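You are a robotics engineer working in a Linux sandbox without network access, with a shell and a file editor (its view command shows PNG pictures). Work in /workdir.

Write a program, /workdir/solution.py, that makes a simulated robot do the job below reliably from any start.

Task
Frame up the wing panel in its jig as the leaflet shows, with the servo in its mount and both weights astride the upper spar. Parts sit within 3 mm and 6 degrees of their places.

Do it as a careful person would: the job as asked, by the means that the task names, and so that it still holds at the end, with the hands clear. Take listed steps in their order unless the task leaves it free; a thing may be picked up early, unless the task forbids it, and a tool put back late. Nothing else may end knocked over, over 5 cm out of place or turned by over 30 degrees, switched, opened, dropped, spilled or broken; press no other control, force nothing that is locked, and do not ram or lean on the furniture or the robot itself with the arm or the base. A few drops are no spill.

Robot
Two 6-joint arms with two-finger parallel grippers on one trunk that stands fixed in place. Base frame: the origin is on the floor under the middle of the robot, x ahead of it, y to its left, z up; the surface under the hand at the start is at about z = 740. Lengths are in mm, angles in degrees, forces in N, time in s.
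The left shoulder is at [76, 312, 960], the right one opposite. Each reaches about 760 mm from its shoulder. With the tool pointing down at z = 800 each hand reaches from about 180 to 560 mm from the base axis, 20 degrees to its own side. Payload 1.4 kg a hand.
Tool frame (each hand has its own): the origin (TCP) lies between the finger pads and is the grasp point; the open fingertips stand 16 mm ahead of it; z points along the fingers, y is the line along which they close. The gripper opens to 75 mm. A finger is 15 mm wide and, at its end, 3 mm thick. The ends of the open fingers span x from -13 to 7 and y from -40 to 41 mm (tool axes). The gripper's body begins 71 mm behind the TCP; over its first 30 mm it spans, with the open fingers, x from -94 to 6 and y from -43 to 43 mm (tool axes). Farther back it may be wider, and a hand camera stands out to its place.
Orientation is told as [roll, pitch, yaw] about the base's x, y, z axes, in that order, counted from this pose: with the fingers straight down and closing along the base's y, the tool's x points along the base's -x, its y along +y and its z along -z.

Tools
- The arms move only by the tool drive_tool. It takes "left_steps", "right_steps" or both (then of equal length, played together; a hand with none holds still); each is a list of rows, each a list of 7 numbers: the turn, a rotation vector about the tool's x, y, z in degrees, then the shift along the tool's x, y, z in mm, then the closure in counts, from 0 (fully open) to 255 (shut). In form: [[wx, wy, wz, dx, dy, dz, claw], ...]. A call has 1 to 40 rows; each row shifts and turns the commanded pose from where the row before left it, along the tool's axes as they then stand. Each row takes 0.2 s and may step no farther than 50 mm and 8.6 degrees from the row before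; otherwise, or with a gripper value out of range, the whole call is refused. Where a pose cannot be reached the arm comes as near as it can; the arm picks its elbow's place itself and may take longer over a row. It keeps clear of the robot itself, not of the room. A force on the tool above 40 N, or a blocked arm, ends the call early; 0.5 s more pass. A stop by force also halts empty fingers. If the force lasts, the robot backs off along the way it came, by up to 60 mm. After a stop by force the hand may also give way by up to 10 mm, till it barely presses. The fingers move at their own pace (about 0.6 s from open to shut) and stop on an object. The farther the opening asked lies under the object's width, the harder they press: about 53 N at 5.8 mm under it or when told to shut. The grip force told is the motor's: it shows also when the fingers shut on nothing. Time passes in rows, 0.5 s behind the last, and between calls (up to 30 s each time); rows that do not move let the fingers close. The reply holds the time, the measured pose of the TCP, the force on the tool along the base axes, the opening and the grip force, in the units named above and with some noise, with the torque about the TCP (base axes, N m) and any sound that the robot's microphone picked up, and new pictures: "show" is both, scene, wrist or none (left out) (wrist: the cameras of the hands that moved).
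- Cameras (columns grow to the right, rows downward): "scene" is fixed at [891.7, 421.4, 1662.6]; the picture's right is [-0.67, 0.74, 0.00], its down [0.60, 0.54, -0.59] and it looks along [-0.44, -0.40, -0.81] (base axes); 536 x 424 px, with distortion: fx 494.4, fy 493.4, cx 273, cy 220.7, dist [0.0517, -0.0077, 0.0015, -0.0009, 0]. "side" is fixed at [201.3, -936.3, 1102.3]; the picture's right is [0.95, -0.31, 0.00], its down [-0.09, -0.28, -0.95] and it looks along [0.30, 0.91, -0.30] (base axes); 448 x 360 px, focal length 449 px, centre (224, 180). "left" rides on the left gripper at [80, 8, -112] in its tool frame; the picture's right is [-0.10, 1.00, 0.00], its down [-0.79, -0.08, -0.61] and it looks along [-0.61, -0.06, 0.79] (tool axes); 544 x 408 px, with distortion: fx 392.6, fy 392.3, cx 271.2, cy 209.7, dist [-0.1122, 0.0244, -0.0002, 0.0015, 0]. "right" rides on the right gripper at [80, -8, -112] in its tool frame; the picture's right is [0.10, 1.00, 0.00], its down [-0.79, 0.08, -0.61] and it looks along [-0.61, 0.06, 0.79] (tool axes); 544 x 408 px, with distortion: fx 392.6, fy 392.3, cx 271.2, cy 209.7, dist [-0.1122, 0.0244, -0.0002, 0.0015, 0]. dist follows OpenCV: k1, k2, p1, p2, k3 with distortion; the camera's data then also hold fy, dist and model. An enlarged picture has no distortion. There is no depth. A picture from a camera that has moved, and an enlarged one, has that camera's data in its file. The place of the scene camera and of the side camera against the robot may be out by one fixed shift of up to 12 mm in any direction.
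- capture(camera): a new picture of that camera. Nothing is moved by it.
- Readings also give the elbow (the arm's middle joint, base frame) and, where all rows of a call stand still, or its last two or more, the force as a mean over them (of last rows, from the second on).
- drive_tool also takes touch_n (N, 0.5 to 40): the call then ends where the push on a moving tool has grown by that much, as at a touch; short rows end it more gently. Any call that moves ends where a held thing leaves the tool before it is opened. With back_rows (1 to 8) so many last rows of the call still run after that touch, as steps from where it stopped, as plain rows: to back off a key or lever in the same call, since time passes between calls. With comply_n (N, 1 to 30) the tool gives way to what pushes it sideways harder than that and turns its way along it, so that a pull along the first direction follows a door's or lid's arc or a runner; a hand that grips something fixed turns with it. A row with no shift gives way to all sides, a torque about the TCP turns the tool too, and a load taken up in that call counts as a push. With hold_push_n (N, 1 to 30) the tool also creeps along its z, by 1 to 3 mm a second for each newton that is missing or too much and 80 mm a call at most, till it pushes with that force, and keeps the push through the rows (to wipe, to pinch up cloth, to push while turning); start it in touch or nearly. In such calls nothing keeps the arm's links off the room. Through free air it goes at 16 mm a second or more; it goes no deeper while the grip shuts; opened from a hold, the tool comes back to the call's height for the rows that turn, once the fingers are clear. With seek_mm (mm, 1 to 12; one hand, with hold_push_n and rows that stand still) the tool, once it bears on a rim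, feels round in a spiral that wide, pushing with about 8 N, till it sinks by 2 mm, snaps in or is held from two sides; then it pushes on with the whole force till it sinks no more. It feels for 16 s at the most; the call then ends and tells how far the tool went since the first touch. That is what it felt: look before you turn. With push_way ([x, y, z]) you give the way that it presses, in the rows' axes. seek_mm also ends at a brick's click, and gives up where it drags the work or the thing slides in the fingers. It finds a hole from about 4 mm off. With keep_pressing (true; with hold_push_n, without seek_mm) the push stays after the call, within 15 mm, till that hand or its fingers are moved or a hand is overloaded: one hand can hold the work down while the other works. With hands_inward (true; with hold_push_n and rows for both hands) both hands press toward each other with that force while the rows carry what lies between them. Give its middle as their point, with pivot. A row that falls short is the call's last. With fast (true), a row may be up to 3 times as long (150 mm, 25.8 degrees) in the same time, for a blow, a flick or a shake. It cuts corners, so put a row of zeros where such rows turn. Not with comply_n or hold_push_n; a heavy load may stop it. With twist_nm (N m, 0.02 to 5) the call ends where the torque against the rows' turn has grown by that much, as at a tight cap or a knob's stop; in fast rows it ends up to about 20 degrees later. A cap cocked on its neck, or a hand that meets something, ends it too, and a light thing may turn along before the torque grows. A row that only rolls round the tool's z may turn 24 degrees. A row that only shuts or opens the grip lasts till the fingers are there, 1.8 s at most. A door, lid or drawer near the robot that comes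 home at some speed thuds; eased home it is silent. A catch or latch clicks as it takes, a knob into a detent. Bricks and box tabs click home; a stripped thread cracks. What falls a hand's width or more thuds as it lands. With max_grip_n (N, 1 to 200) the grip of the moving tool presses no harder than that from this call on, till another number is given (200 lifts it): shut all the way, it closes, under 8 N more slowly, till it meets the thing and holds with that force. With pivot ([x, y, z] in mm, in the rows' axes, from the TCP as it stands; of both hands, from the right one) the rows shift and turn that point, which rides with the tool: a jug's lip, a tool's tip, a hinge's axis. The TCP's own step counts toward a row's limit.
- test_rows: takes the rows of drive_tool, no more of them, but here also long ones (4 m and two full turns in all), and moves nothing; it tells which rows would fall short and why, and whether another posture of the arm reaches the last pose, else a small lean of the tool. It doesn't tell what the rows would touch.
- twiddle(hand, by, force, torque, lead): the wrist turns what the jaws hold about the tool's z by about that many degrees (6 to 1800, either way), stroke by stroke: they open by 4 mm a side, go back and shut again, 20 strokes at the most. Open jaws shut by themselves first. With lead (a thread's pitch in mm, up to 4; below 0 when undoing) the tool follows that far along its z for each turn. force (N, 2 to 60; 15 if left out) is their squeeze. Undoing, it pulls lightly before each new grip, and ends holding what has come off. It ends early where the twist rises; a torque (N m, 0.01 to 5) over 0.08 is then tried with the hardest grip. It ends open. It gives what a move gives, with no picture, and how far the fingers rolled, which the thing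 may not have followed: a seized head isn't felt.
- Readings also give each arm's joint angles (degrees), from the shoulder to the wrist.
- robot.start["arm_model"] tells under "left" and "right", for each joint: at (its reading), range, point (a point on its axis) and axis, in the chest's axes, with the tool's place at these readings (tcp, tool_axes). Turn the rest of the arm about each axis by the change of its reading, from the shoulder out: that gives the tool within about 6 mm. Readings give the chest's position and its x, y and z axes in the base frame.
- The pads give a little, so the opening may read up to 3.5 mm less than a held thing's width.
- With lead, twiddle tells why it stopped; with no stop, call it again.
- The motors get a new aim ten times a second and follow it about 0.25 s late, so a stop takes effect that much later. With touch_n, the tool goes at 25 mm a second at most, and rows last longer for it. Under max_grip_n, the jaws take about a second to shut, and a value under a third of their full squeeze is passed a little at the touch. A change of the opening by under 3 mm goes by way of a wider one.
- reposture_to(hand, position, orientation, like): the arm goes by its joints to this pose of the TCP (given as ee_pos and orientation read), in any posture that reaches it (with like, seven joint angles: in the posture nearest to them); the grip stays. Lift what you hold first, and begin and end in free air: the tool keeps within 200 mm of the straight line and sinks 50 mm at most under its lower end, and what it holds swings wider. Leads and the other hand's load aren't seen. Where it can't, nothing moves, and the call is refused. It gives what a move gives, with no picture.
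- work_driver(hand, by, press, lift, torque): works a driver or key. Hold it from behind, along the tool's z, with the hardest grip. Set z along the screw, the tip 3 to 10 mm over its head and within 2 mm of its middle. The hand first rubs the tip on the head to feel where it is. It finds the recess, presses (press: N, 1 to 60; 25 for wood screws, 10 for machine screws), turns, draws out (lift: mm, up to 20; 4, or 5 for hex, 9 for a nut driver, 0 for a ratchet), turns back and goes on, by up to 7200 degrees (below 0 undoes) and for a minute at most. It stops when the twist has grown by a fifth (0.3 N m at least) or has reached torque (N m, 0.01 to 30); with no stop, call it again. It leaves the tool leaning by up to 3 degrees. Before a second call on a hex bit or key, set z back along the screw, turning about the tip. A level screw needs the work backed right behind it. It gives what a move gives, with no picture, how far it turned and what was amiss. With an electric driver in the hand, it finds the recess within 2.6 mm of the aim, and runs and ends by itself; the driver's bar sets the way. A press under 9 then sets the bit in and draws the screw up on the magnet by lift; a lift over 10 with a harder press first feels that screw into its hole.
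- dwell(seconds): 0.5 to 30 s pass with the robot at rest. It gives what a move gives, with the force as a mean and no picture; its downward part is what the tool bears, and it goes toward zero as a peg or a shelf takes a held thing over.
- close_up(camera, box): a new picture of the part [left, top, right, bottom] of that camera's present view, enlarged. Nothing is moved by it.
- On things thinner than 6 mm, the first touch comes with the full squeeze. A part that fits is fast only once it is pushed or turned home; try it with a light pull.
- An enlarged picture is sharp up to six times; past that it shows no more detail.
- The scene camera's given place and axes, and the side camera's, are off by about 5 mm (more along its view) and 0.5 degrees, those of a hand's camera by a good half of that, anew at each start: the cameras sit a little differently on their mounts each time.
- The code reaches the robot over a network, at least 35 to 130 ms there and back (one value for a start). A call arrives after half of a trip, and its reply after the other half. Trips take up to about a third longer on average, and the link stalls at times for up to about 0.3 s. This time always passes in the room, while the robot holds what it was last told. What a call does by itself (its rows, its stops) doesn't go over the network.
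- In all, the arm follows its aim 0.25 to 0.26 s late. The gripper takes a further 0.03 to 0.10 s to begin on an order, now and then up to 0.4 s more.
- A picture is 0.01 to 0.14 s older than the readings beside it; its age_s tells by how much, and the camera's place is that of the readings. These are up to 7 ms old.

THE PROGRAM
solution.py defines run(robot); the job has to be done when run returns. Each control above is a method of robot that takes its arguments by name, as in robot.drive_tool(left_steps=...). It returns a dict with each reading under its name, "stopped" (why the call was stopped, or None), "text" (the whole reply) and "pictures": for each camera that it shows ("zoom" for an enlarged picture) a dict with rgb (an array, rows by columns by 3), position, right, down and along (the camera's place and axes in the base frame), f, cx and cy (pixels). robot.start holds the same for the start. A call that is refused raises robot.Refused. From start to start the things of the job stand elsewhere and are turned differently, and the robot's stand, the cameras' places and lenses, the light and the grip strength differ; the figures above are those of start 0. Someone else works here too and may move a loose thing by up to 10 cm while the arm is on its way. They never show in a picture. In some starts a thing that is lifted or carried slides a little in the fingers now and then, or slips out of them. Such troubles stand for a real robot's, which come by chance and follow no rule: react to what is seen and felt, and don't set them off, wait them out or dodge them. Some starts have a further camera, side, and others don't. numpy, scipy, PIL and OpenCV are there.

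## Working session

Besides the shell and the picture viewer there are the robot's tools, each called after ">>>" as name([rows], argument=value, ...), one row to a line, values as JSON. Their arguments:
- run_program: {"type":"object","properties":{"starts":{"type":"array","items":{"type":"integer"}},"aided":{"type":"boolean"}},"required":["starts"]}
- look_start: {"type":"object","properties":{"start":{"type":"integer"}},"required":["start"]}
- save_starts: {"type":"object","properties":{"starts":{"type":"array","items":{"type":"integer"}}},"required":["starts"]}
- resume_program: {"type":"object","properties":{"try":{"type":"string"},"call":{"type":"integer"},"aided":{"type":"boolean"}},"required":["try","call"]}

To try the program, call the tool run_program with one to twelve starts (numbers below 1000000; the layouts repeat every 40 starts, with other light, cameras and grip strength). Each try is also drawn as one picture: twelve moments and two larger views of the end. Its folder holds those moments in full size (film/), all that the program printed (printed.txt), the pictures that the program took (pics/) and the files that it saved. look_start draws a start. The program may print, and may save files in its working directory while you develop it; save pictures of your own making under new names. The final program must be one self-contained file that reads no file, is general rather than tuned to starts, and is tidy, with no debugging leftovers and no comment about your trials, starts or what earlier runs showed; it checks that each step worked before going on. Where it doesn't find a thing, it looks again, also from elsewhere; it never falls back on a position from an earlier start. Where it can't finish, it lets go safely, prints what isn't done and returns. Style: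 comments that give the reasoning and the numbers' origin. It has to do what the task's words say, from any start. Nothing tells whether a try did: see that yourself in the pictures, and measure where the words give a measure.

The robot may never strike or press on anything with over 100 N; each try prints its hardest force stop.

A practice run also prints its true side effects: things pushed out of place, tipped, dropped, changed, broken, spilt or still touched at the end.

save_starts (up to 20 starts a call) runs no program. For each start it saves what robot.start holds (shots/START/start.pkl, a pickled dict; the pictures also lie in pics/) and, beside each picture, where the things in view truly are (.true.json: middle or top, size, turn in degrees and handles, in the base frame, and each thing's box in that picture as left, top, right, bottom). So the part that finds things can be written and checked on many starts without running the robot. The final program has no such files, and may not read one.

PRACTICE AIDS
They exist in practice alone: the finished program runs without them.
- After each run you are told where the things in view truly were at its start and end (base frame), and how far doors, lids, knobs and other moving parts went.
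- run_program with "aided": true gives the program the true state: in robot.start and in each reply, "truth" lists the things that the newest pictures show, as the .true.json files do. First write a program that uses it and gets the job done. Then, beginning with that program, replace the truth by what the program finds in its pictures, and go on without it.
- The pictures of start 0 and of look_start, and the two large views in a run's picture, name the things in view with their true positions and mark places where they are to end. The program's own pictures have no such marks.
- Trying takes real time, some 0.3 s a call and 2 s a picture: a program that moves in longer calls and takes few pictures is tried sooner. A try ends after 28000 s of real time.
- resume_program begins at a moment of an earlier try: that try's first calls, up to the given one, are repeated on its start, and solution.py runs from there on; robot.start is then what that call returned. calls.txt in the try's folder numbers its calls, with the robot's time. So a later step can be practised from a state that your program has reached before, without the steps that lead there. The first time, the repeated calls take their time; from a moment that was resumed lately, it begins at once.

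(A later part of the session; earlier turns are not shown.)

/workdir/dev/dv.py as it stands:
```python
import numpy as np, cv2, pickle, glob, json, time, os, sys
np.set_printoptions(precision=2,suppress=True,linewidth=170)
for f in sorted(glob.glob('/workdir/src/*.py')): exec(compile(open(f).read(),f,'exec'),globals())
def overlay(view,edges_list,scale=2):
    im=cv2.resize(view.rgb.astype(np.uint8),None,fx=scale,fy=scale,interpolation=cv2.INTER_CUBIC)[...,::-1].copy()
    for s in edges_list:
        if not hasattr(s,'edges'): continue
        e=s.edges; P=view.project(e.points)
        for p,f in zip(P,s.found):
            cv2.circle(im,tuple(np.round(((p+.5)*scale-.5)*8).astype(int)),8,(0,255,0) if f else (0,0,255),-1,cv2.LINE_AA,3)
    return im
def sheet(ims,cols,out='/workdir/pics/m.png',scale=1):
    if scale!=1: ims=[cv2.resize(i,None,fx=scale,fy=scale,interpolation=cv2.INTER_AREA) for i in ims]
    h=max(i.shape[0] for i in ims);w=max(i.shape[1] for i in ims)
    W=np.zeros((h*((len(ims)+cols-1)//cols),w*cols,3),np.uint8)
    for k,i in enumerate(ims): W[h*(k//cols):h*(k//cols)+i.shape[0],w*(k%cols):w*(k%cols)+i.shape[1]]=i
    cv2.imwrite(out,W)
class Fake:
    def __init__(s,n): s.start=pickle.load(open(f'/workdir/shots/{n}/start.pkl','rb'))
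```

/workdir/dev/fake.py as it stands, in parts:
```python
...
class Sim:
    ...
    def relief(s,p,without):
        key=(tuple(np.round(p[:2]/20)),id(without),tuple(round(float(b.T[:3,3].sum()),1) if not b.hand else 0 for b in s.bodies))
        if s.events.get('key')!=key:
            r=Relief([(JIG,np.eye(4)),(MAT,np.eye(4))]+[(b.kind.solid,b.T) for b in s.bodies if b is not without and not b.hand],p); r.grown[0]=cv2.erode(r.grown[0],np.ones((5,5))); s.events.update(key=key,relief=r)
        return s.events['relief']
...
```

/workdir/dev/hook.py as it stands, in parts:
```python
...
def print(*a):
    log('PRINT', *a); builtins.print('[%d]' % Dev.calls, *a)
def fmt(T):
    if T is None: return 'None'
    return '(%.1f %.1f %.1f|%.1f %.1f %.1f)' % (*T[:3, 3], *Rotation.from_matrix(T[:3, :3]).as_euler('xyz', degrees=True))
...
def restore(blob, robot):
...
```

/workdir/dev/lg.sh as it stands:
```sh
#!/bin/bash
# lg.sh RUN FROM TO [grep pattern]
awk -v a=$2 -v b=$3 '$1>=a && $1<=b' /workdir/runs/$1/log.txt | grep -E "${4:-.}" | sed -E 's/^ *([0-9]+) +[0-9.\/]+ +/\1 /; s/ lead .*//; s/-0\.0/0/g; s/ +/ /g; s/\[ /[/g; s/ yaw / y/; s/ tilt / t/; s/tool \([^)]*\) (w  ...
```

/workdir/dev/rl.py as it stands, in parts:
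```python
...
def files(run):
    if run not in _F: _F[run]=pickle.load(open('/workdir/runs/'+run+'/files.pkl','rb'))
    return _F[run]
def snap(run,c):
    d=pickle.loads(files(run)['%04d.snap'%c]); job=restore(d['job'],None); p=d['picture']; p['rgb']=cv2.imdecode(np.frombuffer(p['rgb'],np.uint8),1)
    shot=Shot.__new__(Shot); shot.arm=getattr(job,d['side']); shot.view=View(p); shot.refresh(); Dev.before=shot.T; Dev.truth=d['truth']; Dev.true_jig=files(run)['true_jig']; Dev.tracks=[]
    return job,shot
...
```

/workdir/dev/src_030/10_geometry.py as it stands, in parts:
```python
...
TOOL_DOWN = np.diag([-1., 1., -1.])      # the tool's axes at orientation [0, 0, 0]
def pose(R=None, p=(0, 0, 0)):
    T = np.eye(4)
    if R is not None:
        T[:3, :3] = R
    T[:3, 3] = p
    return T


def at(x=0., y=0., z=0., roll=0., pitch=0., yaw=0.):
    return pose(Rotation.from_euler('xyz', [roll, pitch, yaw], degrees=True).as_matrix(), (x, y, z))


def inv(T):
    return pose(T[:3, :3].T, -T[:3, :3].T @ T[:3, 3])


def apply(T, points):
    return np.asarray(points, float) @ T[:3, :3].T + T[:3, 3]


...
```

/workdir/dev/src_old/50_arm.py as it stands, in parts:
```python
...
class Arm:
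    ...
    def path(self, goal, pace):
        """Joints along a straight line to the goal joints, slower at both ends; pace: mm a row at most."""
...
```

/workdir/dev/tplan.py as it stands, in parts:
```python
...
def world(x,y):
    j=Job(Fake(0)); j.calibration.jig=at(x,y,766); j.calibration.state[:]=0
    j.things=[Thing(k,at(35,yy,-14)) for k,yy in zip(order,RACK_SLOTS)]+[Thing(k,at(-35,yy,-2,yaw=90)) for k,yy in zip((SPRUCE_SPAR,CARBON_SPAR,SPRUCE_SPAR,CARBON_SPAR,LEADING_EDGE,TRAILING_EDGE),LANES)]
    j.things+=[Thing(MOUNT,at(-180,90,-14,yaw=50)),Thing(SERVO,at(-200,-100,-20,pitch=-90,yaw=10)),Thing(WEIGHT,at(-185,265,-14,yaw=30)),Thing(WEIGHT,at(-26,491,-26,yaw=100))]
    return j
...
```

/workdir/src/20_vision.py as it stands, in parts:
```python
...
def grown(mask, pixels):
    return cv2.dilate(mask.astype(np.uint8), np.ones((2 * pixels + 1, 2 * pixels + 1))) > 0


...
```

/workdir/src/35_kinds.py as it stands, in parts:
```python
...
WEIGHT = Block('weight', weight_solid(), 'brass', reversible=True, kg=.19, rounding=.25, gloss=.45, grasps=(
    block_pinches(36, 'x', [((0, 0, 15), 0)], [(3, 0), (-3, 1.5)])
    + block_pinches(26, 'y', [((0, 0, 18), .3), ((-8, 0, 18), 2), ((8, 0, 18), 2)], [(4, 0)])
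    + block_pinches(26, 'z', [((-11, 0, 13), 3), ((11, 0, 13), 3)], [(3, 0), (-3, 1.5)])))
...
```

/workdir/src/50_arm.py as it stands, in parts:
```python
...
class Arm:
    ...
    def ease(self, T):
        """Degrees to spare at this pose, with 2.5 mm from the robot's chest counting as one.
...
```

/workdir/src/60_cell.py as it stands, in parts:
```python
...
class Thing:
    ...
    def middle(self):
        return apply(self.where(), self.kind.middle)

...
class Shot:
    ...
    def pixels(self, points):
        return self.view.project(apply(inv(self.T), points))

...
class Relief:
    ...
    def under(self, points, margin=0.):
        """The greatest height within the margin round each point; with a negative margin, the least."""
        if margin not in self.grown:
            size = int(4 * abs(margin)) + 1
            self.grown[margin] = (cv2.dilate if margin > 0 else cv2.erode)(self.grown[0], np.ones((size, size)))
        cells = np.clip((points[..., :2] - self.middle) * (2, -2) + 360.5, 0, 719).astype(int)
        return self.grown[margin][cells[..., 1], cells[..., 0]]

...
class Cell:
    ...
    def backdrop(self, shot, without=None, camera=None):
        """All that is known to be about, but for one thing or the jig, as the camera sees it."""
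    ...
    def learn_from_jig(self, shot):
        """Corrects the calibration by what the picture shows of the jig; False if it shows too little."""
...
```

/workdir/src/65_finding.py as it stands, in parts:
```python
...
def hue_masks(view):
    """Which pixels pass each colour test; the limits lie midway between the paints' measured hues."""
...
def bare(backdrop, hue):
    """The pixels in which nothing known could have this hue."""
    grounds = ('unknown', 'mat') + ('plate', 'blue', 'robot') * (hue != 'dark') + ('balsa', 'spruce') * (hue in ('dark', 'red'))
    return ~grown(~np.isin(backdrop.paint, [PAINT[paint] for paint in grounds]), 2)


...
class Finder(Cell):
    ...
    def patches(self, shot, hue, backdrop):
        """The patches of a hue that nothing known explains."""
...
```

```bash
cd /workdir; bash dev/lg.sh 033_start24 470 476 | head -22; bash dev/lg.sh 033_start24 43 118 | grep -E "PLAN|PRINT|PUT|PICK|LINE|NUDGE|home|CHECK|locate" | head -70
```

```text
470 look l 0.89 245 [0. 0. -0.1]
470 locate l mount T 0.81 78 [60|57] (5.7 -18.2 10.1|-0.4 0.7 -1.8) 
470 STEP 16 servo pics 214
470 PLAN servo right tip [0. 0.4 18.6] from (-131.3 -31.9 20.5|-0.1 14.8 77.1) to (5.0 -21.3 40.1|0.0 15.0 -90.0) cost 7.2 final T open 28 28
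470 PICK
471 play r 24 tool (-130.2 -31.9 42.5|-0.1 14.3 77.0) w 28.2 F [0.1 -1. 0.4] 
472 look r 0.70 106 [0.3 -1.9 -1.5]
472 locate r servo T 0.81 79 [61|59] (-132.8 -34.4 -13.7|1.4 -0.5 166.6) 
473 play r 9 tool (-131.5 -31.0 21.8|0.8 16.6 76.7) w 28.2 F [-0.8 -0.8 0.7] 
474 look r 0.68 89 [-0.1 -1.1 -0.7]
474 locate r servo T 0.93 69 [64|64] (-133.3 -34.2 -13.6|1.4 -1.5 167.3) 
475 play r 3 tool (-130.0 -31.6 22.6|0.6 16.5 76.7) w 11.7 F [1.6 2.2 1.2] 
475 PUT
475 PRINT the right arm cannot reach [-130. -32. 97.]
475 RECOVER
475 PRINT the right arm cannot reach [-130. -32. 97.]
475 PUT
475 PRINT the right arm cannot reach [-130. -32. 97.]
475 RECOVER
475 PRINT the right arm cannot reach [-130. -32. 97.]
475 PUT
475 PRINT the right arm cannot reach [-130. -32. 97.]
45 locate l brown rib T 0.61 66 (35.1 256.8 -14.2|-0.9 0 -0.1) 
47 locate l brown rib T 0.50 56 (35.1 256.9 -14.5|-0.2 -0.2 -0.1) 
48 PUT
51 LINE_UP
57 is_home -> T
59 CHECK
60 locate r brown rib T 0.68 115 [62|74] (-0.7 152.1 0|7.5 0.0 0.1) 
62 locate l brown rib T 0.66 109 [53|50] (-0.4 152.4 0.1|8.1 0 0.1) 
62 PLAN brown rib left tip [-28. 0. 23.] from (-34.0 147.0 37.7|8.4 -14.9 -2.1) to (-33.6 152.0 38.1|0.0 -15.0 0.0) cost 17.3 final T open 12 9
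62 PICK
64 locate l brown rib T 0.71 69 (-0.1 152.6 0.1|8.7 0 0) 
66 locate l brown rib T 0.69 57 (-0.1 152.5 -0.1|7.6 -0.1 0) 
68 locate l brown rib T 0.74 50 (-0.1 152.4 -0.3|3.8 -0.3 0) 
70 locate l brown rib T 0.67 41 (0.0 152.7 -0.5|2.5 -0.4 0.1) 
72 locate l brown rib T 0.65 50 (0.2 152.3 -0.6|0.8 -0.5 0) 
75 PUT
78 LINE_UP
85 is_home -> T
87 CHECK
88 locate r brown rib T 0.73 122 [77|81] (0.4 152.1 0|6.7 0.0 0.2) 
90 locate l brown rib T 0.65 104 [47|47] (0.4 152.4 0.1|7.3 0 0.0) 
90 PLAN brown rib left tip [-28. 0. 20.] from (-33.2 147.9 34.9|7.6 -14.9 -1.9) to (-33.6 152.0 35.1|0.0 -15.0 0.0) cost 21.9 final T open 12 9
90 PICK
92 locate l brown rib T 0.68 64 (0.8 152.5 0|7.9 0.0 -0.1) 
94 locate l brown rib T 0.56 53 (0.9 152.5 -0.1|7.3 -0.1 0) 
96 locate l brown rib T 0.63 53 (0.8 152.8 -0.4|2.2 -0.1 0.0) 
98 locate l brown rib T 0.75 46 (0.9 152.3 -0.3|0.1 -0.1 0) 
100 locate l brown rib T 0.66 48 (0.9 152.3 -0.3|-0.4 -0.1 -0.1) 
103 PUT
106 LINE_UP
114 is_home -> T
116 CHECK
117 locate r brown rib T 0.74 121 [78|86] (-0.6 151.9 -0.3|0.5 0.1 0.1) 
117 PLAN brown rib left tip [-28. 0. 14.] from (1.4 397.0 15.1|0.0 -15.0 0.0) to (-33.6 114.0 29.1|0.0 -15.0 0.0) cost 1.3 final T open 20 20
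117 PICK
```

```bash
cd /workdir; cat > dev/tpark.py <<'EOF'
import sys; sys.path.insert(0,'/workdir/dev')
from tplan import *
cands=[(-150,400,170,-40,43),(-110,400,170,-40,45),(-110,380,170,-40,40),(-70,400,170,-40,50),(-70,380,150,-40,48),(-150,370,170,-40,35),(-150,400,150,-40,35),(-110,400,140,-40,43),(-30,400,150,-40,55)]
j=world(467,-110)
for c in cands:
    x,y,z,p,yaw=c; a=j.right; T=at(x,-y,z,0,p,yaw)@pose(TOOL_DOWN); C=inv(T@a.mount); P=apply(C,[(0,0,0),(-90,-160,0),(110,-160,0),(-90,160,0),(110,160,0),(-150,-100,-14),(-150,200,-14)]); px=P[:,:2]/P[:,2:]*392+(271,210)
    print(c,px.round().astype(int).tolist())
    for side in 'left','right':
        row=[]
        for jx in 317,367,417,467,517,567:
            e=[]
            for jy in -210,-160,-110,-60,-10,40,90:
                j.calibration.jig=at(jx,jy,766); a=getattr(j,side); e.append(min(99,a.ease(at(x,y*a.sign,z,0,p,-yaw*a.sign)@pose(TOOL_DOWN))))
            row.append(' '.join('%2.0f'%v for v in e))
        print('  ',side[0],' | '.join(row))
EOF
python3 dev/tpark.py
```

```text
(-150, 400, 170, -40, 43) [[391, 158], [403, 92], [258, 138], [493, 177], [376, 194], [487, 86], [543, 169]]
   l 21 21  9  4  0 -9 -9 | 21 21 21 21 16  9  3 | 30 30 31 31 27 22 15 | 33 33 33 33 33 28 22 | 34 34 34 34 34 33 25 | 46 46 45 43 39 35 27
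   r -9 -9 -9 -9 -9  4  6 | -9 -9  1  7 15 19 21 |  1  7 12 19 25 31 31 |  3 12 19 26 32 33 33 |  3 14 22 30 34 34 34 |  1 14 24 32 38 41 44
(-110, 400, 170, -40, 45) [[408, 153], [435, 81], [271, 130], [508, 175], [384, 191], [522, 77], [558, 167]]
   l 21 21 21 17 13  4 -9 | 29 30 30 30 24 18 10 | 33 33 33 33 32 26 19 | 33 33 33 33 33 30 23 | 45 45 45 43 40 33 25 | 41 41 40 37 34 30 24
   r -9 -9 -9  2  9 15 21 | -9  3  7 14 22 27 30 |  0  9 16 23 30 33 33 |  1 11 20 27 33 33 33 | -9 12 21 30 38 42 45 | -9  9 21 28 33 36 39
(-110, 380, 170, -40, 40) [[430, 146], [450, 65], [283, 126], [543, 166], [409, 187], [549, 55], [601, 156]]
   l 21 21 21 21 17 13  6 | 30 28 30 30 30 24 19 | 33 33 33 33 33 32 26 | 33 33 33 33 33 33 31 | 44 44 44 44 43 39 33 | 41 42 41 40 37 34 29
   r -9 -9  4 10 15 19 21 |  6 10 16 22 27 30 30 |  9 17 23 30 33 33 33 | 11 20 28 33 33 33 33 | 11 22 30 37 41 44 44 |  7 19 26 32 36 39 41
(-70, 400, 170, -40, 50) [[410, 151], [457, 75], [275, 122], [501, 176], [375, 189], [540, 75], [548, 169]]
   l 29 29 29 25 19  9  2 | 33 33 33 33 27 20 12 | 33 33 33 33 32 25 17 | 45 45 45 43 35 28 19 | 41 41 40 37 34 28 19 | 34 34 33 31 27 22 15
   r -9 -9 -9  6 15 22 29 | -9  4  9 17 24 31 33 | -9  6 14 22 29 33 33 | -9  6 16 24 32 40 44 | -9  3 15 24 32 36 39 | -9 -9 10 19 25 29 32
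(-70, 380, 150, -40, 48) [[416, 159], [463, 82], [272, 132], [515, 183], [383, 197], [554, 80], [566, 176]]
   l 22 22 22 22 22 16  7 | 25 25 25 25 25 25 18 | 30 30 30 30 30 30 26 | 43 43 43 43 43 37 29 | 43 43 42 41 38 34 28 | 36 36 36 34 31 27 21
   r -9 -9  4 12 22 22 22 |  3  8 14 23 25 25 25 |  6 16 23 30 30 30 30 |  6 17 26 34 42 43 43 |  1 15 25 32 36 39 42 | -9  8 18 25 29 33 35
(-150, 370, 170, -40, 35) [[425, 147], [423, 71], [278, 133], [547, 164], [415, 188], [524, 57], [609, 151]]
   l 21 21 19  8  6  5  0 | 21 21 21 21 21 20 16 | 31 29 29 31 31 31 26 | 33 33 33 33 33 33 33 | 33 33 33 33 33 33 33 | 44 44 44 44 43 40 36
   r -9 -9 -9  3  7  7 16 |  5  8 13 19 21 21 21 | 12 19 24 29 31 31 30 | 16 24 30 33 33 33 33 | 19 28 33 33 33 33 33 | 20 28 34 39 42 44 44
(-150, 400, 150, -40, 35) [[437, 167], [441, 103], [294, 155], [556, 182], [425, 202], [538, 90], [616, 171]]
   l 13 13 13 11  8  2 -9 | 20 20 20 20 20 19 12 | 25 25 25 25 25 25 25 | 25 25 25 25 25 25 25 | 30 30 30 30 30 30 30 | 43 43 43 43 43 39 35
   r -9 -9 -9  0  5 11 12 |  3  6 10 16 20 20 20 | 12 16 22 25 25 25 25 | 16 24 25 25 25 25 25 | 18 27 30 30 30 30 30 | 17 26 32 38 42 43 43
(-110, 400, 140, -40, 43) [[419, 173], [446, 109], [279, 153], [524, 192], [396, 207], [537, 102], [578, 184]]
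   l 14 14 14 14 14  7  1 | 21 21 21 21 21 20 12 | 21 21 21 21 21 21 21 | 27 27 27 27 27 27 27 | 44 44 44 44 43 39 33 | 43 43 42 40 37 33 28
   r -9 -9 -9  4 12 14 14 |  1  5 10 17 21 21 21 |  9 14 20 21 21 21 21 | 10 20 27 27 27 27 27 |  9 20 30 37 41 44 44 |  3 17 25 31 36 39 42
(-30, 400, 150, -40, 55) [[413, 163], [483, 93], [281, 130], [495, 189], [368, 199], [560, 95], [540, 184]]
   l 25 25 25 25 23 12  4 | 30 30 30 30 30 21 13 | 45 45 45 43 35 27 18 | 43 43 41 39 35 27 18 | 36 36 34 32 28 23 14 | 28 28 26 24 19 13  1
   r -9 -9  2  9 18 25 25 | -9  4 10 17 27 30 30 | -9  5 15 23 31 40 45 | -9  1 14 23 32 37 40 | -9 -9  9 21 26 31 34 | -9 -9 -9 10 17 22 26
```

View /workdir/runs/033_start26/film.png

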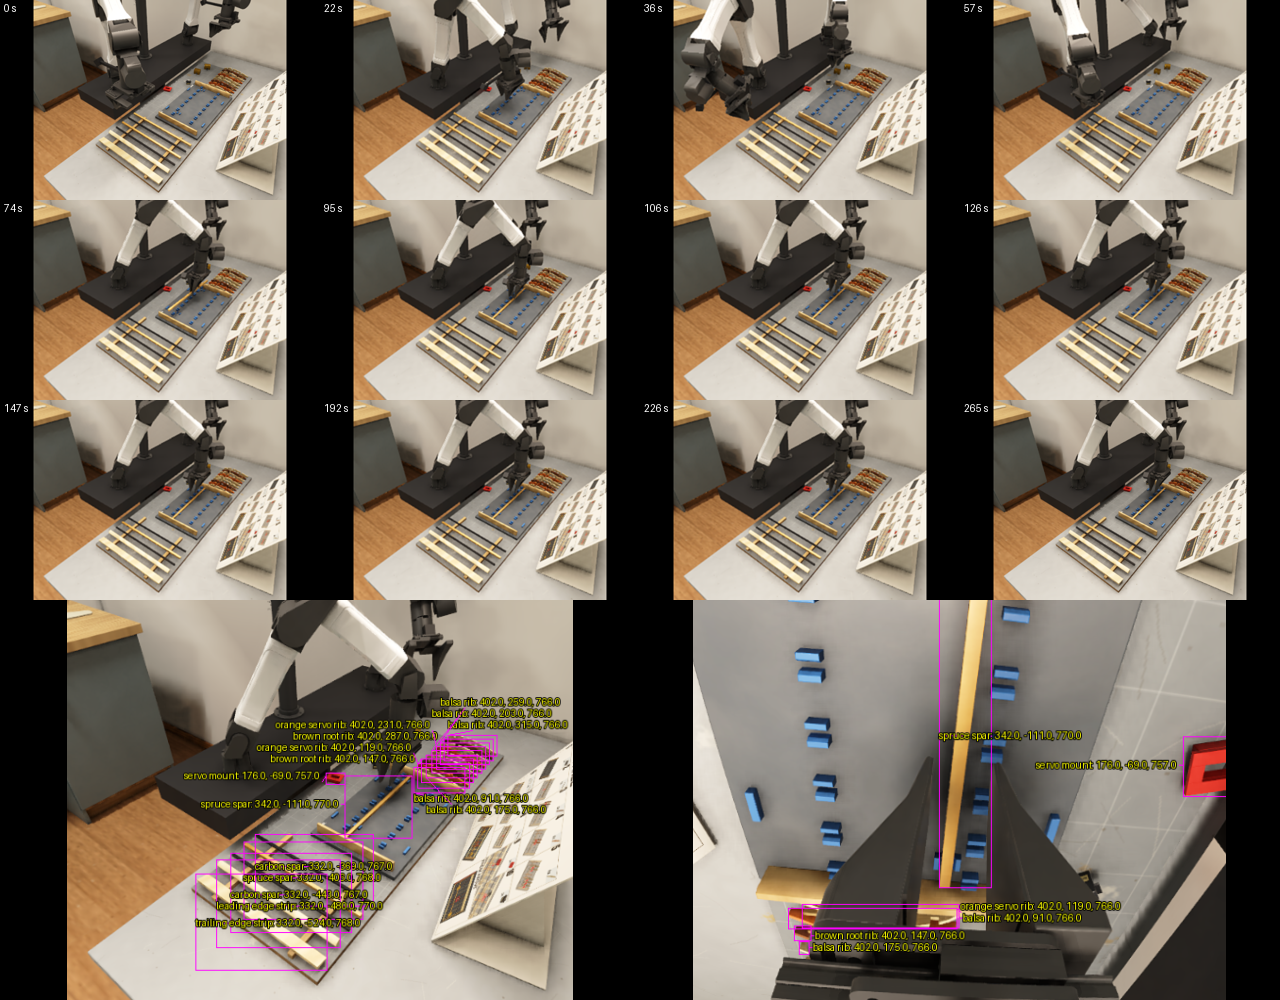

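```bash
cd /workdir; bash dev/lg.sh 033_start29 338 510 | grep -E "FIND|identify|leads|PRINT|TEXT|find" | cut -c1-230 | head -60; bash dev/lg.sh 033_start29 680 731 | grep -vE "look|miss" | head -80
```

```text
338 FIND
341 leads [('brass', [-189.0, 375.0], 1121, 58), ('brass', [126.0, -188.0], 349, 50), ('brass', [64.0, 484.0], 1565, 68), ('brass', [106.0, -153.0], 121, 15), ('dark', [-220.0, 364.0], 117, 
344 identify mount margin T 1 10 0.93 225 (-167.6 139.3 -14.0|0 0 57.7) 
344 find -> T
344 FIND
346 leads [('brass', [-189.0, 375.0], 1121, 58), ('brass', [126.0, -188.0], 349, 50), ('brass', [64.0, 484.0], 1565, 68), ('brass', [106.0, -153.0], 121, 15), ('dark', [-220.0, 364.0], 117, 
351 leads [('brass', [-189.0, 375.0], 1121, 58), ('brass', [126.0, -188.0], 349, 50), ('brass', [64.0, 484.0], 1565, 68), ('brass', [106.0, -153.0], 121, 15), ('dark', [-220.0, 364.0], 117, 
355 identify servo margin False 1 0 0.00 0 None 
361 identify servo margin False 2 2 0.00 0 None 
368 identify servo margin False 3 2 0.00 0 None 
373 leads [('brass', [-189.0, 375.0], 1121, 58), ('brass', [126.0, -188.0], 349, 50), ('brass', [64.0, 484.0], 1565, 68), ('brass', [106.0, -153.0], 121, 15), ('brass', [-190.0, 374.0], 1037
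375 leads [('brass', [-189.0, 375.0], 1121, 58), ('brass', [126.0, -188.0], 349, 50), ('brass', [64.0, 484.0], 1565, 68), ('brass', [106.0, -153.0], 121, 15), ('brass', [-190.0, 374.0], 1037
379 leads [('brass', [-189.0, 375.0], 1121, 58), ('brass', [126.0, -188.0], 349, 50), ('brass', [64.0, 484.0], 1565, 68), ('brass', [106.0, -153.0], 121, 15), ('brass', [-190.0, 374.0], 1037
382 leads [('brass', [-189.0, 375.0], 1121, 58), ('brass', [126.0, -188.0], 349, 50), ('brass', [64.0, 484.0], 1565, 68), ('brass', [106.0, -153.0], 121, 15), ('brass', [-190.0, 374.0], 1037
384 leads [('brass', [-189.0, 375.0], 1121, 58), ('brass', [126.0, -188.0], 349, 50), ('brass', [64.0, 484.0], 1565, 68), ('brass', [106.0, -153.0], 121, 15), ('brass', [-190.0, 374.0], 1037
386 leads [('brass', [-189.0, 375.0], 1121, 58), ('brass', [126.0, -188.0], 349, 50), ('brass', [64.0, 484.0], 1565, 68), ('brass', [106.0, -153.0], 121, 15), ('brass', [-190.0, 374.0], 1037
391 leads [('brass', [-189.0, 375.0], 1121, 58), ('brass', [126.0, -188.0], 349, 50), ('brass', [64.0, 484.0], 1565, 68), ('brass', [106.0, -153.0], 121, 15), ('brass', [-190.0, 374.0], 1037
393 leads [('brass', [-189.0, 375.0], 1121, 58), ('brass', [126.0, -188.0], 349, 50), ('brass', [64.0, 484.0], 1565, 68), ('brass', [106.0, -153.0], 121, 15), ('brass', [-190.0, 374.0], 1037
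397 leads [('brass', [-189.0, 375.0], 1121, 58), ('brass', [126.0, -188.0], 349, 50), ('brass', [64.0, 484.0], 1565, 68), ('brass', [106.0, -153.0], 121, 15), ('brass', [-190.0, 374.0], 1037
401 leads [('brass', [-189.0, 375.0], 1121, 58), ('brass', [126.0, -188.0], 349, 50), ('brass', [64.0, 484.0], 1565, 68), ('brass', [106.0, -153.0], 121, 15), ('brass', [-190.0, 374.0], 1037
403 leads [('brass', [-189.0, 375.0], 1121, 58), ('brass', [126.0, -188.0], 349, 50), ('brass', [64.0, 484.0], 1565, 68), ('brass', [106.0, -153.0], 121, 15), ('brass', [-190.0, 374.0], 1037
406 identify servo margin False 1 3 0.00 0 None 
410 identify servo margin False 2 3 0.00 0 None 
415 identify servo margin False 3 5 0.00 0 None 
420 identify servo margin False 4 5 0.00 0 None 
422 leads [('brass', [-189.0, 375.0], 1121, 58), ('brass', [126.0, -188.0], 349, 50), ('brass', [64.0, 484.0], 1565, 68), ('brass', [106.0, -153.0], 121, 15), ('brass', [-190.0, 374.0], 1037
424 leads [('brass', [-189.0, 375.0], 1121, 58), ('brass', [126.0, -188.0], 349, 50), ('brass', [64.0, 484.0], 1565, 68), ('brass', [106.0, -153.0], 121, 15), ('brass', [-190.0, 374.0], 1037
429 leads [('brass', [-189.0, 375.0], 1121, 58), ('brass', [126.0, -188.0], 349, 50), ('brass', [64.0, 484.0], 1565, 68), ('brass', [106.0, -153.0], 121, 15), ('brass', [-190.0, 374.0], 1037
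433 leads [('brass', [-189.0, 375.0], 1121, 58), ('brass', [126.0, -188.0], 349, 50), ('brass', [64.0, 484.0], 1565, 68), ('brass', [106.0, -153.0], 121, 15), ('brass', [-190.0, 374.0], 1037
435 leads [('brass', [-189.0, 375.0], 1121, 58), ('brass', [126.0, -188.0], 349, 50), ('brass', [64.0, 484.0], 1565, 68), ('brass', [106.0, -153.0], 121, 15), ('brass', [-190.0, 374.0], 1037
439 leads [('brass', [-189.0, 375.0], 1121, 58), ('brass', [126.0, -188.0], 349, 50), ('brass', [64.0, 484.0], 1565, 68), ('brass', [106.0, -153.0], 121, 15), ('brass', [-190.0, 374.0], 1037
441 leads [('brass', [-189.0, 375.0], 1121, 58), ('brass', [126.0, -188.0], 349, 50), ('brass', [64.0, 484.0], 1565, 68), ('brass', [106.0, -153.0], 121, 15), ('brass', [-190.0, 374.0], 1037
443 identify servo margin False 1 0 0.00 0 None 
445 identify servo margin False 2 0 0.00 0 None 
449 identify servo margin False 1 0 0.00 0 None 
452 identify servo margin False 2 0 0.00 0 None 
455 identify servo margin False 1 2 0.00 0 None 
458 identify servo margin False 2 2 0.00 0 None 
461 identify servo margin False 3 3 0.00 0 None 
464 identify servo margin False 4 4 0.00 0 None 
470 identify servo margin False 1 0 0.00 0 None 
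476 identify servo margin False 2 0 0.00 0 None 
480 identify servo margin False 1 0 0.00 0 None 
482 identify servo margin False 2 0 0.00 0 None 
484 identify servo margin False 1 0 0.00 0 None 
486 identify servo margin False 2 0 0.00 0 None 
488 leads [('brass', [-189.0, 375.0], 1121, 58), ('brass', [126.0, -188.0], 349, 50), ('brass', [64.0, 484.0], 1565, 68), ('brass', [106.0, -153.0], 121, 15), ('brass', [-190.0, 374.0], 1037
491 leads [('brass', [-189.0, 375.0], 1121, 58), ('brass', [126.0, -188.0], 349, 50), ('brass', [64.0, 484.0], 1565, 68), ('brass', [106.0, -153.0], 121, 15), ('brass', [-190.0, 374.0], 1037
493 leads [('brass', [-189.0, 375.0], 1121, 58), ('brass', [126.0, -188.0], 349, 50), ('brass', [64.0, 484.0], 1565, 68), ('brass', [106.0, -153.0], 121, 15), ('brass', [-190.0, 374.0], 1037
496 identify servo margin False 1 0 0.00 0 None 
505 identify servo margin T 2 10 0.86 107 (-209.2 -1.5 -19.9|-165.2 -89.7 -177.9) 
505 find -> T
505 FIND
506 TEXT ["left hand out of reach, approached as far as the arm can: row 18 (row 18: the arm would meet the robot's body; short by 13.0 mm and 2.0 degrees)"]
506 PRINT the left arm was held up
508 leads [('brass', [126.0, -188.0], 349, 50), ('brass', [64.0, 484.0], 1565, 68), ('brass', [106.0, -153.0], 121, 15), ('brass', [126.0, -188.0], 336, 50), ('brass', [64.0, 484.0], 1562, 6
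510 identify weight margin T 1 9 0.99 154 (68.8 491.0 -25.9|0 0.2 62.8) 
510 find -> T
510 FIND
680 locate r weight T 0.93 78 [72|68] (-24.8 94.9 17.9|0.4 -0.2 1.4) 
680 STEP 18 weight by the tip pics 296
680 PLAN weight left tip [-0. -1.9 12.7] from (60.4 495.5 -2.0|-0.2 -40.0 -27.1) to (-25.0 -123.5 42.0|0.0 -40.0 -90.0) cost 2.1 final T open 52 52
680 PICK
681 play l 33 tool (58.4 497.5 26.6|0.4 -40.0 -27.5) w 52.8 F [0.1 -0.2 0.9] 
682 locate l weight T 1.00 86 [86|86] (68.9 491.0 -26.0|-0.3 0.1 62.7) 
683 play l 13 tool (59.5 496.8 -1.3|0.0 -40.2 -27.1) w 52.8 F [-0.7 0. 0.2] 
684 locate l weight T 1.00 87 [87|87] (68.9 490.9 -26.0|-0.2 0.1 62.7) 
685 play l 3 tool (58.8 496.2 -1.6|0.1 -40.0 -27.0) w 35.8 F [3.7 1.8 -0.2] 
685 PUT
687 play l 47 w 35.8 F [0.6 -0.2 -1.4] held (-25.0 -134.6 45.0|-0.8 0.0 -0.1)
688 play l 3 w 35.8 F [0.1 -0.8 -1.4] held (-25.1 -134.5 44.8|-0.8 0.0 -0.1)
689 load own T 1.00 60 (-22.9 -134.6 44.5|-0.7 0.1 0.1) slid [0.1 -0.1 -0.2 -0. -0.7 -0.6] 
690 load side T 0.99 71 [70|70] (-22.9 -134.1 44.2|-0.5 0.1 0.1) slid [0.1 0.6 -0. ] 
690 LINE_UP
691 play l 8 w 35.8 F [0.4 -1.1 -1.4] held (-25.5 -134.9 34.3|-0.5 -0.1 -0.3)
692 play l 3 w 35.8 F [0.3 0.1 -0.6] held (-25.5 -134.9 34.1|-0.5 -0.1 -0.3)
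693 load own T 1.00 61 (-23.7 -136.3 34.2|-0.4 0 -0.3) slid [0.3 0. -0.3 -0. -0.7 -0. ] 
694 play l 7 w 35.8 F [0. 0.5 -1.8] held (-24.2 -135.5 34.6|-0.4 -0.1 0.2)
695 play l 3 w 35.8 F [-0.4 0.7 -1.8] held (-24.2 -135.5 34.6|-0.4 -0.1 0.2)
696 play l 6 w 35.8 F [2.2 -1.9 -0.4] held (-21.3 -133.3 33.3|-0.2 -0.5 0.2)
697 play l 3 w 35.8 F [0.5 0.1 -2. ] held (-21.6 -133.4 33.3|-0.2 -0.5 0.2)
698 play l 7 w 35.8 F [0. -0.1 -2. ] held (-27.0 -134.5 30.3|-0.1 0.4 0.1)
699 play l 3 w 35.8 F [-1.5 1. -1.8] held (-27.1 -134.6 30.3|-0.1 0.4 0.1)
700 play l 14 w 35.8 F [-1.9 2.2 3. ] held (-21.3 -136.6 26.8|-1.1 -0.5 0.3)
700 IS_HOME
701 load own T 0.97 57 (-20.6 -141.0 28.2|-1.8 -0.6 0.4) slid [0.3 -0.6 -0.5 -1.2 -0.6 0.8] 
702 load side T 0.99 75 [74|75] (-20.6 -140.1 28.3|-1.5 -0.6 0.4) slid [0.2 0.6 -0.6] 
702 is_home -> False
702 NUDGE
703 play l 26 w 35.8 F [3.9 -3.3 3.6] held (-26.6 -128.8 18.9|0.2 1.1 0.2)
703 IS_HOME
704 load own T 1.00 35 (-24.9 -131.3 17.5|-0.3 1.0 0.3) slid [0.1 -0.8 -0.5 -0.4 -0. 0.4] 
705 load side T 0.98 48 [47|47] (-24.9 -129.5 17.4|0.6 1.0 0.3) slid [0.9 1.3 -0.9] 
705 is_home -> False
705 LINE_UP
706 play l 14 w 35.8 F [-5.9 6. -1.4] held (-25.0 -134.8 29.6|0.0 -0.1 -0.1)
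707 play l 3 w 35.8 F [-0.8 1.5 -1.9] held (-24.8 -134.9 30.2|-0.1 -0.1 -0.1)
708 load own T 0.98 60 (-23.6 -136.0 29.7|0.0 -0.4 -0.5) slid [0.2 0. -0. 0. -0.7 -0. ] 
709 play l 8 w 35.8 F [0.1 0.5 -1.1] held (-25.1 -132.4 29.8|-0.1 0.5 0.2)
710 play l 3 w 35.8 F [0.5 0. -1.5] held (-24.8 -132.3 30.0|-0.1 0.5 0.2)
711 play l 14 w 35.8 F [4.7 -3.5 2.2] held (-25.6 -132.1 17.7|0.2 -0.1 -0.1)
711 IS_HOME
712 load own T 1.00 37 (-23.7 -134.8 17.9|-0.3 -0.2 0.7) slid [-0.3 -0.4 -0.6 -0.7 -0.4 -0.1] 
713 load side T 0.96 43 [41|41] (-23.6 -134.7 17.6|0.2 -0.2 0.7) slid [0.5 0.2 0.2] 
713 is_home -> T
713 LET_GO
714 play l 3 tool (-23.2 -123.7 42.7|0.4 -39.8 -90.1) w 52.8 F [-0.8 2.3 0.1] 
714 put -> T
715 play l 8 tool (-23.5 -123.3 69.0|0.2 -39.6 -89.9) w 52.8 F [1.3 -1.5 -1.1] 
715 CHECK
716 locate r weight T 0.95 82 [78|75] (-24.2 -135.1 17.8|0.5 0.0 0.2) 
717 play l 22 tool (-70.5 -99.7 111.3|0.2 -29.3 -34.9) w 0.0 F [-0.2 -0.2 -0.2] 
718 locate l weight T 0.99 82 [81|76] (-24.7 -134.9 18.2|-0.1 -0.1 0.1) 
718 REVIEW
718 CHECK
719 locate r leading edge T 0.94 155 [145|160] (-82.0 0.5 0.2|0.0 0.7 0.0) 
719 CHECK
720 locate r trailing edge T 0.99 81 [80|79] (88.4 0 0.0|0 -0.4 0.1) 
720 CHECK
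721 locate r carbon spar T 0.64 132 [58|56] (-55.4 -0.2 17.1|0 0.0 0.3) 
721 CHECK
722 locate r carbon spar T 0.73 75 [47|44] (31.7 0 13.6|0 -0.1 0.2) 
722 CHECK
723 locate r servo T 0.73 43 [27|14] (5.0 -19.6 5.6|-0.2 -0.7 -0.3) 
724 play l 29 tool (-149.6 400.9 170.5|0.5 -39.7 -43.4) w 74.9 F [1.2 -0.9 -0.3] 
724 CHECK
725 locate l weight T 1.00 72 [72|72] (-25.6 94.7 17.9|0.1 0.2 1.6) 
725 CHECK
726 locate r weight T 0.96 82 [79|75] (-23.9 -135.0 17.8|0.6 0.0 0.5) 
728 play r 49 tool (-45.9 -121.3 129.3|0.1 -10.0 -34.9) w 0.0 F [0.2 -1. -0.4] 
729 locate r weight T 0.99 86 [85|82] (-24.6 -134.9 18.1|0.3 0.3 -0.1) 
729 STEP 18 weight by the tip pics 318
729 PRINT the weight is out of place under other parts
729 WITHDRAW
731 play r 49 tool (-149.8 -399.5 167.4|0.7 -39.8 42.4) w 75.1 F [0.3 0.9 -1.2] 
731 PRINT Not done: weight by the tip
```

```bash
cd /workdir; awk '$1>=338 && $1<=506' runs/033_start29/log.txt | grep -E "leads|play|identify" | sed -E "s/^ *([0-9]+) +[0-9.\/]+ +/\1 /; s/\('(brass|red)'[^)]*\),? ?//g; s/'dark', //g; s/\.0//g; s/ w [0-9.]+ F.*//; s/identify servo margin/id/" | awk '{if($2=="leads"){s=$0; sub(/^[0-9]+ /,"",s); if(s!=last) print; last=s} else print}' | cut -c1-210 | head -90; cat dev/ov.py
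```

```text
340 play r 41 tool (-231.7 102.8 227.3|0.3 0.2 0)
341 leads [([-220, 364], 117, 19), ]
342 play r 10 tool (-175.1 138.9 86.1|-0.1 0.3 -0)
344 identify mount margin True 1 10 0.93 225 (-167.6 139.3 -14|-0 -0 57.7) 
345 play r 10 tool (-229.3 104.7 224.4|0.1 0.2 -0)
346 leads [([-220, 364], 117, 19), ([-220, 363], 101, 17)]
348 play r 52 tool (-149.5 -399.4 170.5|0.3 -40 42.6)
350 play l 25 tool (-229.2 336.7 225.1|-0.2 -0.8 0)
351 leads [([-220, 364], 117, 19), ([-220, 363], 101, 17), ([-234, 491], 596, 147), ([-217, 383], 286, 34)]
353 play l 12 tool (-205.3 385.5 81.6|0.1 10.3 0.1)
355 id False 1 0 00 0 None 
357 play l 25 tool (-216.2 388.4 87.6|0 -0.3 -74.9)
359 play l 2 tool (-217.1 388.3 82.8|-0 0.1 -75.1)
361 id False 2 2 00 0 None 
364 play l 3 tool (-216.2 386.9 86.7|0.1 -0.4 -75)
366 play l 2 tool (-216.9 388.5 82.7|-0.1 0.2 -75.1)
368 id False 3 2 00 0 None 
369 play l 19 tool (-150 400 170.1|0 -39.9 -43.3)
372 play r 43 tool (-230 -117.1 223.3|-0.1 0.3 -0.2)
373 leads [([-234, 491], 596, 147), ]
374 play r 23 tool (-232.6 -337.2 223.4|-0.4 0.7 0.3)
376 play r 24 tool (-151.3 -399.4 168.3|0.4 -39.5 42.7)
378 play l 20 tool (-85.5 507.6 224.2|0.1 -0.3 0.2)
379 leads [([-234, 491], 596, 147), ([-29, 443], 1097, 225), ([-74, 637], 574, 67)]
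381 play l 44 tool (-216.3 20.1 230.4|-0.1 19.8 59.9)
382 leads [([-234, 491], 596, 147), ([-29, 443], 1097, 225), ]
383 play l 9 tool (-239.5 134.4 232.2|0.2 10 59.8)
385 play l 13 tool (-174.7 -58.6 212.3|0 40 60.1)
388 play l 57 tool (-151.4 397.3 168.9|-1 -40.1 -42.8)
390 play r 40 tool (-213.7 156.1 187.6|0 -20 89.6)
392 play r 26 tool (-213.6 -322.8 231.8|-0.1 9.7 90)
394 play r 23 tool (-151.1 -400.1 170.1|0.2 -39.7 43)
396 play l 16 tool (-245.1 510.5 223.1|-0.3 0 -59.7)
397 leads [([-234, 491], 596, 147), ([-29, 443], 1097, 225), ([-214, 398], 67, 12)]
398 play l 16 tool (-149.8 400.8 169.6|0.2 -39.7 -43)
400 play r 19 tool (-135.4 -536.4 209.7|0 -9.8 -0)
401 leads [([-234, 491], 596, 147), ([-29, 443], 1097, 225), ([-214, 398], 67, 12), ([-143, -350], 158, 76), ([-20, -639], 657, 156)]
402 play r 11 tool (-207.7 -695.8 159.9|-0.2 -29.6 0.4)
403 leads [([-234, 491], 596, 147), ([-29, 443], 1097, 225), ([-214, 398], 67, 12), ([-143, -350], 158, 76), ([-20, -639], 657, 156), ([-139, -660], 1261, 83), ([-44, -650], 151, 31)]
404 play r 9 tool (-158.3 -660.7 84.5|-0.3 -10.3 0.3)
406 id False 1 3 00 0 None 
408 play r 26 tool (-144.1 -640.7 81.7|0.1 -10.4 -75)
410 id False 2 3 00 0 None 
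413 play r 41 tool (-151.3 -676 85.5|-0.4 -9.9 49.8)
415 id False 3 5 00 0 None 
418 play r 41 tool (-144.1 -641.1 82.1|-0.2 -9.9 -74.9)
420 id False 4 5 00 0 None 
421 play r 26 tool (-96.1 -316.1 224.7|0.1 -0.4 0.1)
422 leads [([-234, 491], 596, 147), ([-29, 443], 1097, 225), ([-214, 398], 67, 12), ([-143, -350], 158, 76), ([-20, -639], 657, 156), ([-44, -650], 151, 31)]
423 play r 19 tool (-96.5 -3.9 224.3|0.5 0.1 -0.1)
424 leads [([-234, 491], 596, 147), ([-29, 443], 1097, 225), ([-214, 398], 67, 12), ([-143, -350], 158, 76), ([-20, -639], 657, 156), ([-44, -650], 151, 31), ([-27, -119], 60, 13)]
426 play r 44 tool (-149.4 -400.7 169.7|-0.1 -40 43)
428 play l 25 tool (-95.3 316 224|-0.2 -0.1 0)
429 leads [([-234, 491], 596, 147), ([-29, 443], 1097, 225), ([-214, 398], 67, 12), ([-143, -350], 158, 76), ([-20, -639], 657, 156), ([-44, -650], 151, 31), ([-27, -119], 60, 13), ([-30, 61], 200, 17), ([-27, 
430 play l 25 tool (-148.4 400.7 171.1|0.7 -40.1 -43.4)
432 play r 20 tool (-33.4 -527.2 188|-0.1 -19.9 -0)
433 leads [([-234, 491], 596, 147), ([-29, 443], 1097, 225), ([-214, 398], 67, 12), ([-143, -350], 158, 76), ([-20, -639], 657, 156), ([-44, -650], 151, 31), ([-27, -119], 60, 13), ([-30, 61], 200, 17), ([-27, 
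434 play r 17 tool (3.6 -206.5 209.7|0.1 -10.2 0.3)
436 play r 34 tool (-150 -399.6 168.9|0.1 -39.6 43)
438 play l 29 tool (3.7 209 210.2|-0.4 -10.1 -0)
440 play l 15 tool (3.8 485.7 208.4|0 -9.7 0.2)
441 leads [([-234, 491], 596, 147), ([-29, 443], 1097, 225), ([-214, 398], 67, 12), ([-143, -350], 158, 76), ([-20, -639], 657, 156), ([-44, -650], 151, 31), ([-27, -119], 60, 13), ([-30, 61], 200, 17), ([-27, 
442 play l 21 tool (-49 63.1 81.4|0.1 -10 0.2)
443 id False 1 0 00 0 None 
444 play l 26 tool (-33.3 80.3 79.6|-0.2 -10.1 -75.1)
445 id False 2 0 00 0 None 
446 play l 24 tool (-149.7 399.6 171.5|0.3 -40.3 -43.1)
448 play r 24 tool (-162.6 -350.4 84.2|-0 -10.1 -0.2)
449 id False 1 0 00 0 None 
451 play r 26 tool (-149.1 -329.6 82|-0.3 -10 -74.6)
452 id False 2 0 00 0 None 
453 play r 33 tool (-64.3 -649.3 81.4|-0.1 -9.9 -0.1)
455 id False 1 2 00 0 None 
456 play r 25 tool (-49.3 -629.5 80.2|-0 -10.1 -74.9)
458 id False 2 2 00 0 None 
459 play r 3 tool (-51 -630.3 81.2|-0.3 -9.8 -75.2)
461 id False 3 3 00 0 None 
462 play r 3 tool (-50.2 -631.8 82.6|-0.2 -10.2 -74.9)
464 id False 4 4 00 0 None 
465 play r 39 tool (-149.9 -400.2 169.4|0.2 -39.8 43)
468 play l 23 tool (-203.2 399.4 83.4|-0.3 10.1 -0.1)
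470 id False 1 0 00 0 None 
472 play l 26 tool (-216.3 417.8 89.8|0.2 -10 -75.1)
474 play l 3 tool (-218.3 417.9 81.4|-0.3 -10 -74.4)
476 id False 2 0 00 0 None 
477 play l 18 tool (-150.3 400 170.2|0.1 -40 -43)
479 play r 39 tool (-48.1 -118 82.4|-0.1 -9.9 -0.1)
480 id False 1 0 00 0 None 
481 play r 26 tool (-32 -99.4 81.5|-0 -10.1 -74.9)
482 id False 2 0 00 0 None 
"""ov.py RUN call [call...]  -> pics/m.png with the overlays (or raw pictures) of these calls"""
import sys, pickle, cv2, numpy as np, glob
d='/workdir/runs/'+sys.argv[1]; F=pickle.load(open(d+'/files.pkl','rb')); ims=[]
for c in sys.argv[2:]:
    raw=c.endswith('r'); c=int(c.rstrip('r'))
    k=[] if raw else [k for k in F if k.startswith('%04d_'%c)]
    if k: ims.append(cv2.imdecode(np.frombuffer(F[k[-1]],np.uint8),1))
    else:
        im=cv2.imdecode(np.frombuffer(pickle.loads(F['%04d.snap'%c])['picture']['rgb'],np.uint8),1)[...,::-1]
        im=cv2.resize(im,None,fx=1.5,fy=1.5,interpolation=cv2.INTER_CUBIC); cv2.putText(im,str(c),(5,22),0,.7,(0,255,255),2); ims.append(im)
cols=1 if len(ims)==1 else 2 if len(ims)<=4 else 3
if len(ims)>4: ims=[cv2.resize(i,None,fx=2/3,fy=2/3,interpolation=cv2.INTER_AREA) for i in ims]
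h=max(i.shape[0] for i in ims);w=max(i.shape[1] for i in ims)
W=np.zeros((h*((len(ims)+cols-1)//cols),w*cols,3),np.uint8)
for k,i in enumerate(ims): W[h*(k//cols):h*(k//cols)+i.shape[0],w*(k%cols):w*(k%cols)+i.shape[1]]=i
cv2.imwrite('/workdir/pics/m.png',W)
```

```bash
cd /workdir; cat > dev/t6.py <<'EOF'
exec(open('/workdir/dev/rl.py').read())
job=restore(files('033_start29')['step18.state'],None)
th=[t for t in job.things if t.kind is WEIGHT and not t.placed][0]
r=job.relief(th.middle(),th); P=apply(th.T,WEIGHT.surface); c=P[:,2]-r.under(P,-2); print(fmt(th.T),c.min(),P[c.argmin()])
for t in job.things: print(t.kind.name,fmt(t.T))
EOF
python3 dev/t6.py
```

```text
(-24.6 -134.9 18.1|0.3 0.3 -0.1) -8.164354649669178 [ -29.2  -147.95   19.64]
balsa rib (0.2 -152.0 0.1|0.9 -0.1 -0.0)
orange rib (0.4 -38.0 -0.0|1.7 -0.1 -0.0)
brown rib (0.2 151.7 -0.4|-0.6 0.2 -0.3)
balsa rib (-0.2 -113.8 0.2|0.4 -0.1 -0.2)
balsa rib (-0.4 -75.8 0.1|0.2 0.0 -0.2)
orange rib (0.2 0.0 0.0|1.7 -0.1 -0.3)
balsa rib (0.2 38.0 0.1|0.6 -0.0 -0.2)
brown rib (-0.0 113.9 0.0|1.2 -0.0 -0.1)
balsa rib (0.4 76.0 0.1|0.5 -0.1 -0.0)
spruce spar (-25.2 0.2 -0.1|-0.0 0.1 179.9)
carbon spar (-55.4 -0.2 17.1|-0.0 0.0 0.3)
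spruce spar (-26.4 -0.3 19.8|0.0 0.5 179.9)
carbon spar (31.7 -0.0 13.6|-0.0 -0.1 0.2)
leading edge (-82.0 0.5 0.2|0.0 0.7 0.0)
trailing edge (88.4 -0.0 0.0|-0.0 -0.4 0.1)
mount (4.3 -20.3 10.1|-0.5 0.1 -1.1)
servo (5.0 -19.6 5.6|-0.2 -0.7 -0.3)
weight (-24.6 -134.9 18.1|0.3 0.3 -0.1)
weight (-25.6 94.7 17.9|0.1 0.2 1.6)
```

```bash
cd /workdir; cat > dev/t7.py <<'EOF'
"""t7.py RUN hue x,y,z calls... : masks of survey pictures"""
exec(open('/workdir/dev/rl.py').read())
run,hue,p=sys.argv[1],sys.argv[2],np.array(eval(sys.argv[3]),float); ims=[]
for c in map(int,sys.argv[4:]):
    job,shot=snap(run,c); job.learn_from_jig(shot); bd=job.backdrop(shot)
    im=shot.view.rgb.astype(np.uint8)[...,::-1].copy(); m=hue_masks(shot.view)[hue]; b=bare(bd,hue)
    e=lambda k:k&grown(~k,1)
    im[e(b)]=(255,128,0); im[e(m)]=(0,0,255); cv2.circle(im,tuple(shot.pixels(p).round().astype(int)),25,(0,255,0),1); cv2.putText(im,str(c),(5,22),0,.7,(0,255,255),2); ims.append(im)
    print(c,[(q.middle[:2].round().tolist(),round(q.area)) for q in job.patches(shot,hue,bd)])
sheet(ims,3 if len(ims)>4 else 2)
EOF
python3 dev/t7.py 033_start29 dark -220,-2,-20 341 373 382 386 491 493; bash dev/lg.sh 033_start29 486 506 "play|identify" | cut -c1-100
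```

```text
341 [([-220.0, 364.0], 117)]
373 []
382 []
386 []
491 []
493 [([-216.0, -11.0], 250)]
486 identify servo margin False 2 0 0.00 0 None 
487 play r 25 tool (-230.4 35.4 225.3|0.3 0.2 0.0) w 0.0 F [0.3 0.5 0.2] 
490 play r 23 tool (-247.5 104.3 162.0|-0.1 -30.3 60.1) w 0.0 F [0.8 1.4 0.4] 
492 play r 23 tool (-230.6 -186.6 224.0|0 0.1 0.3) w 0.0 F [-1.3 -1. -1.7] 
494 play r 18 tool (-189.9 -12.7 79.9|-0.1 20.2 -0.2) w 0.0 F [-0.6 -2. -0.5] 
496 identify servo margin False 1 0 0.00 0 None 
498 play r 44 tool (-150.5 -401.3 168.7|0.2 -39.9 42.9) w 74.9 F [-0.2 1.6 -0.8] 
501 play l 31 tool (-215.6 -7.1 88.7|0.2 -0.1 -74.9) w 0.0 F [-1.9 4.9 -1.1] 
503 play l 2 tool (-215.3 -7.2 85.1|0.2 0.0 -74.7) w 0.0 F [0.4 -1.6 1.1] 
505 identify servo margin T 2 10 0.86 107 (-209.2 -1.5 -19.9|-165.2 -89.7 -177.9) 
506 play l 25 tool (-200.2 310.1 84.1|0.4 -0.6 -14.5) w 0.0 F [1.6 -0.8 0. ] 
```

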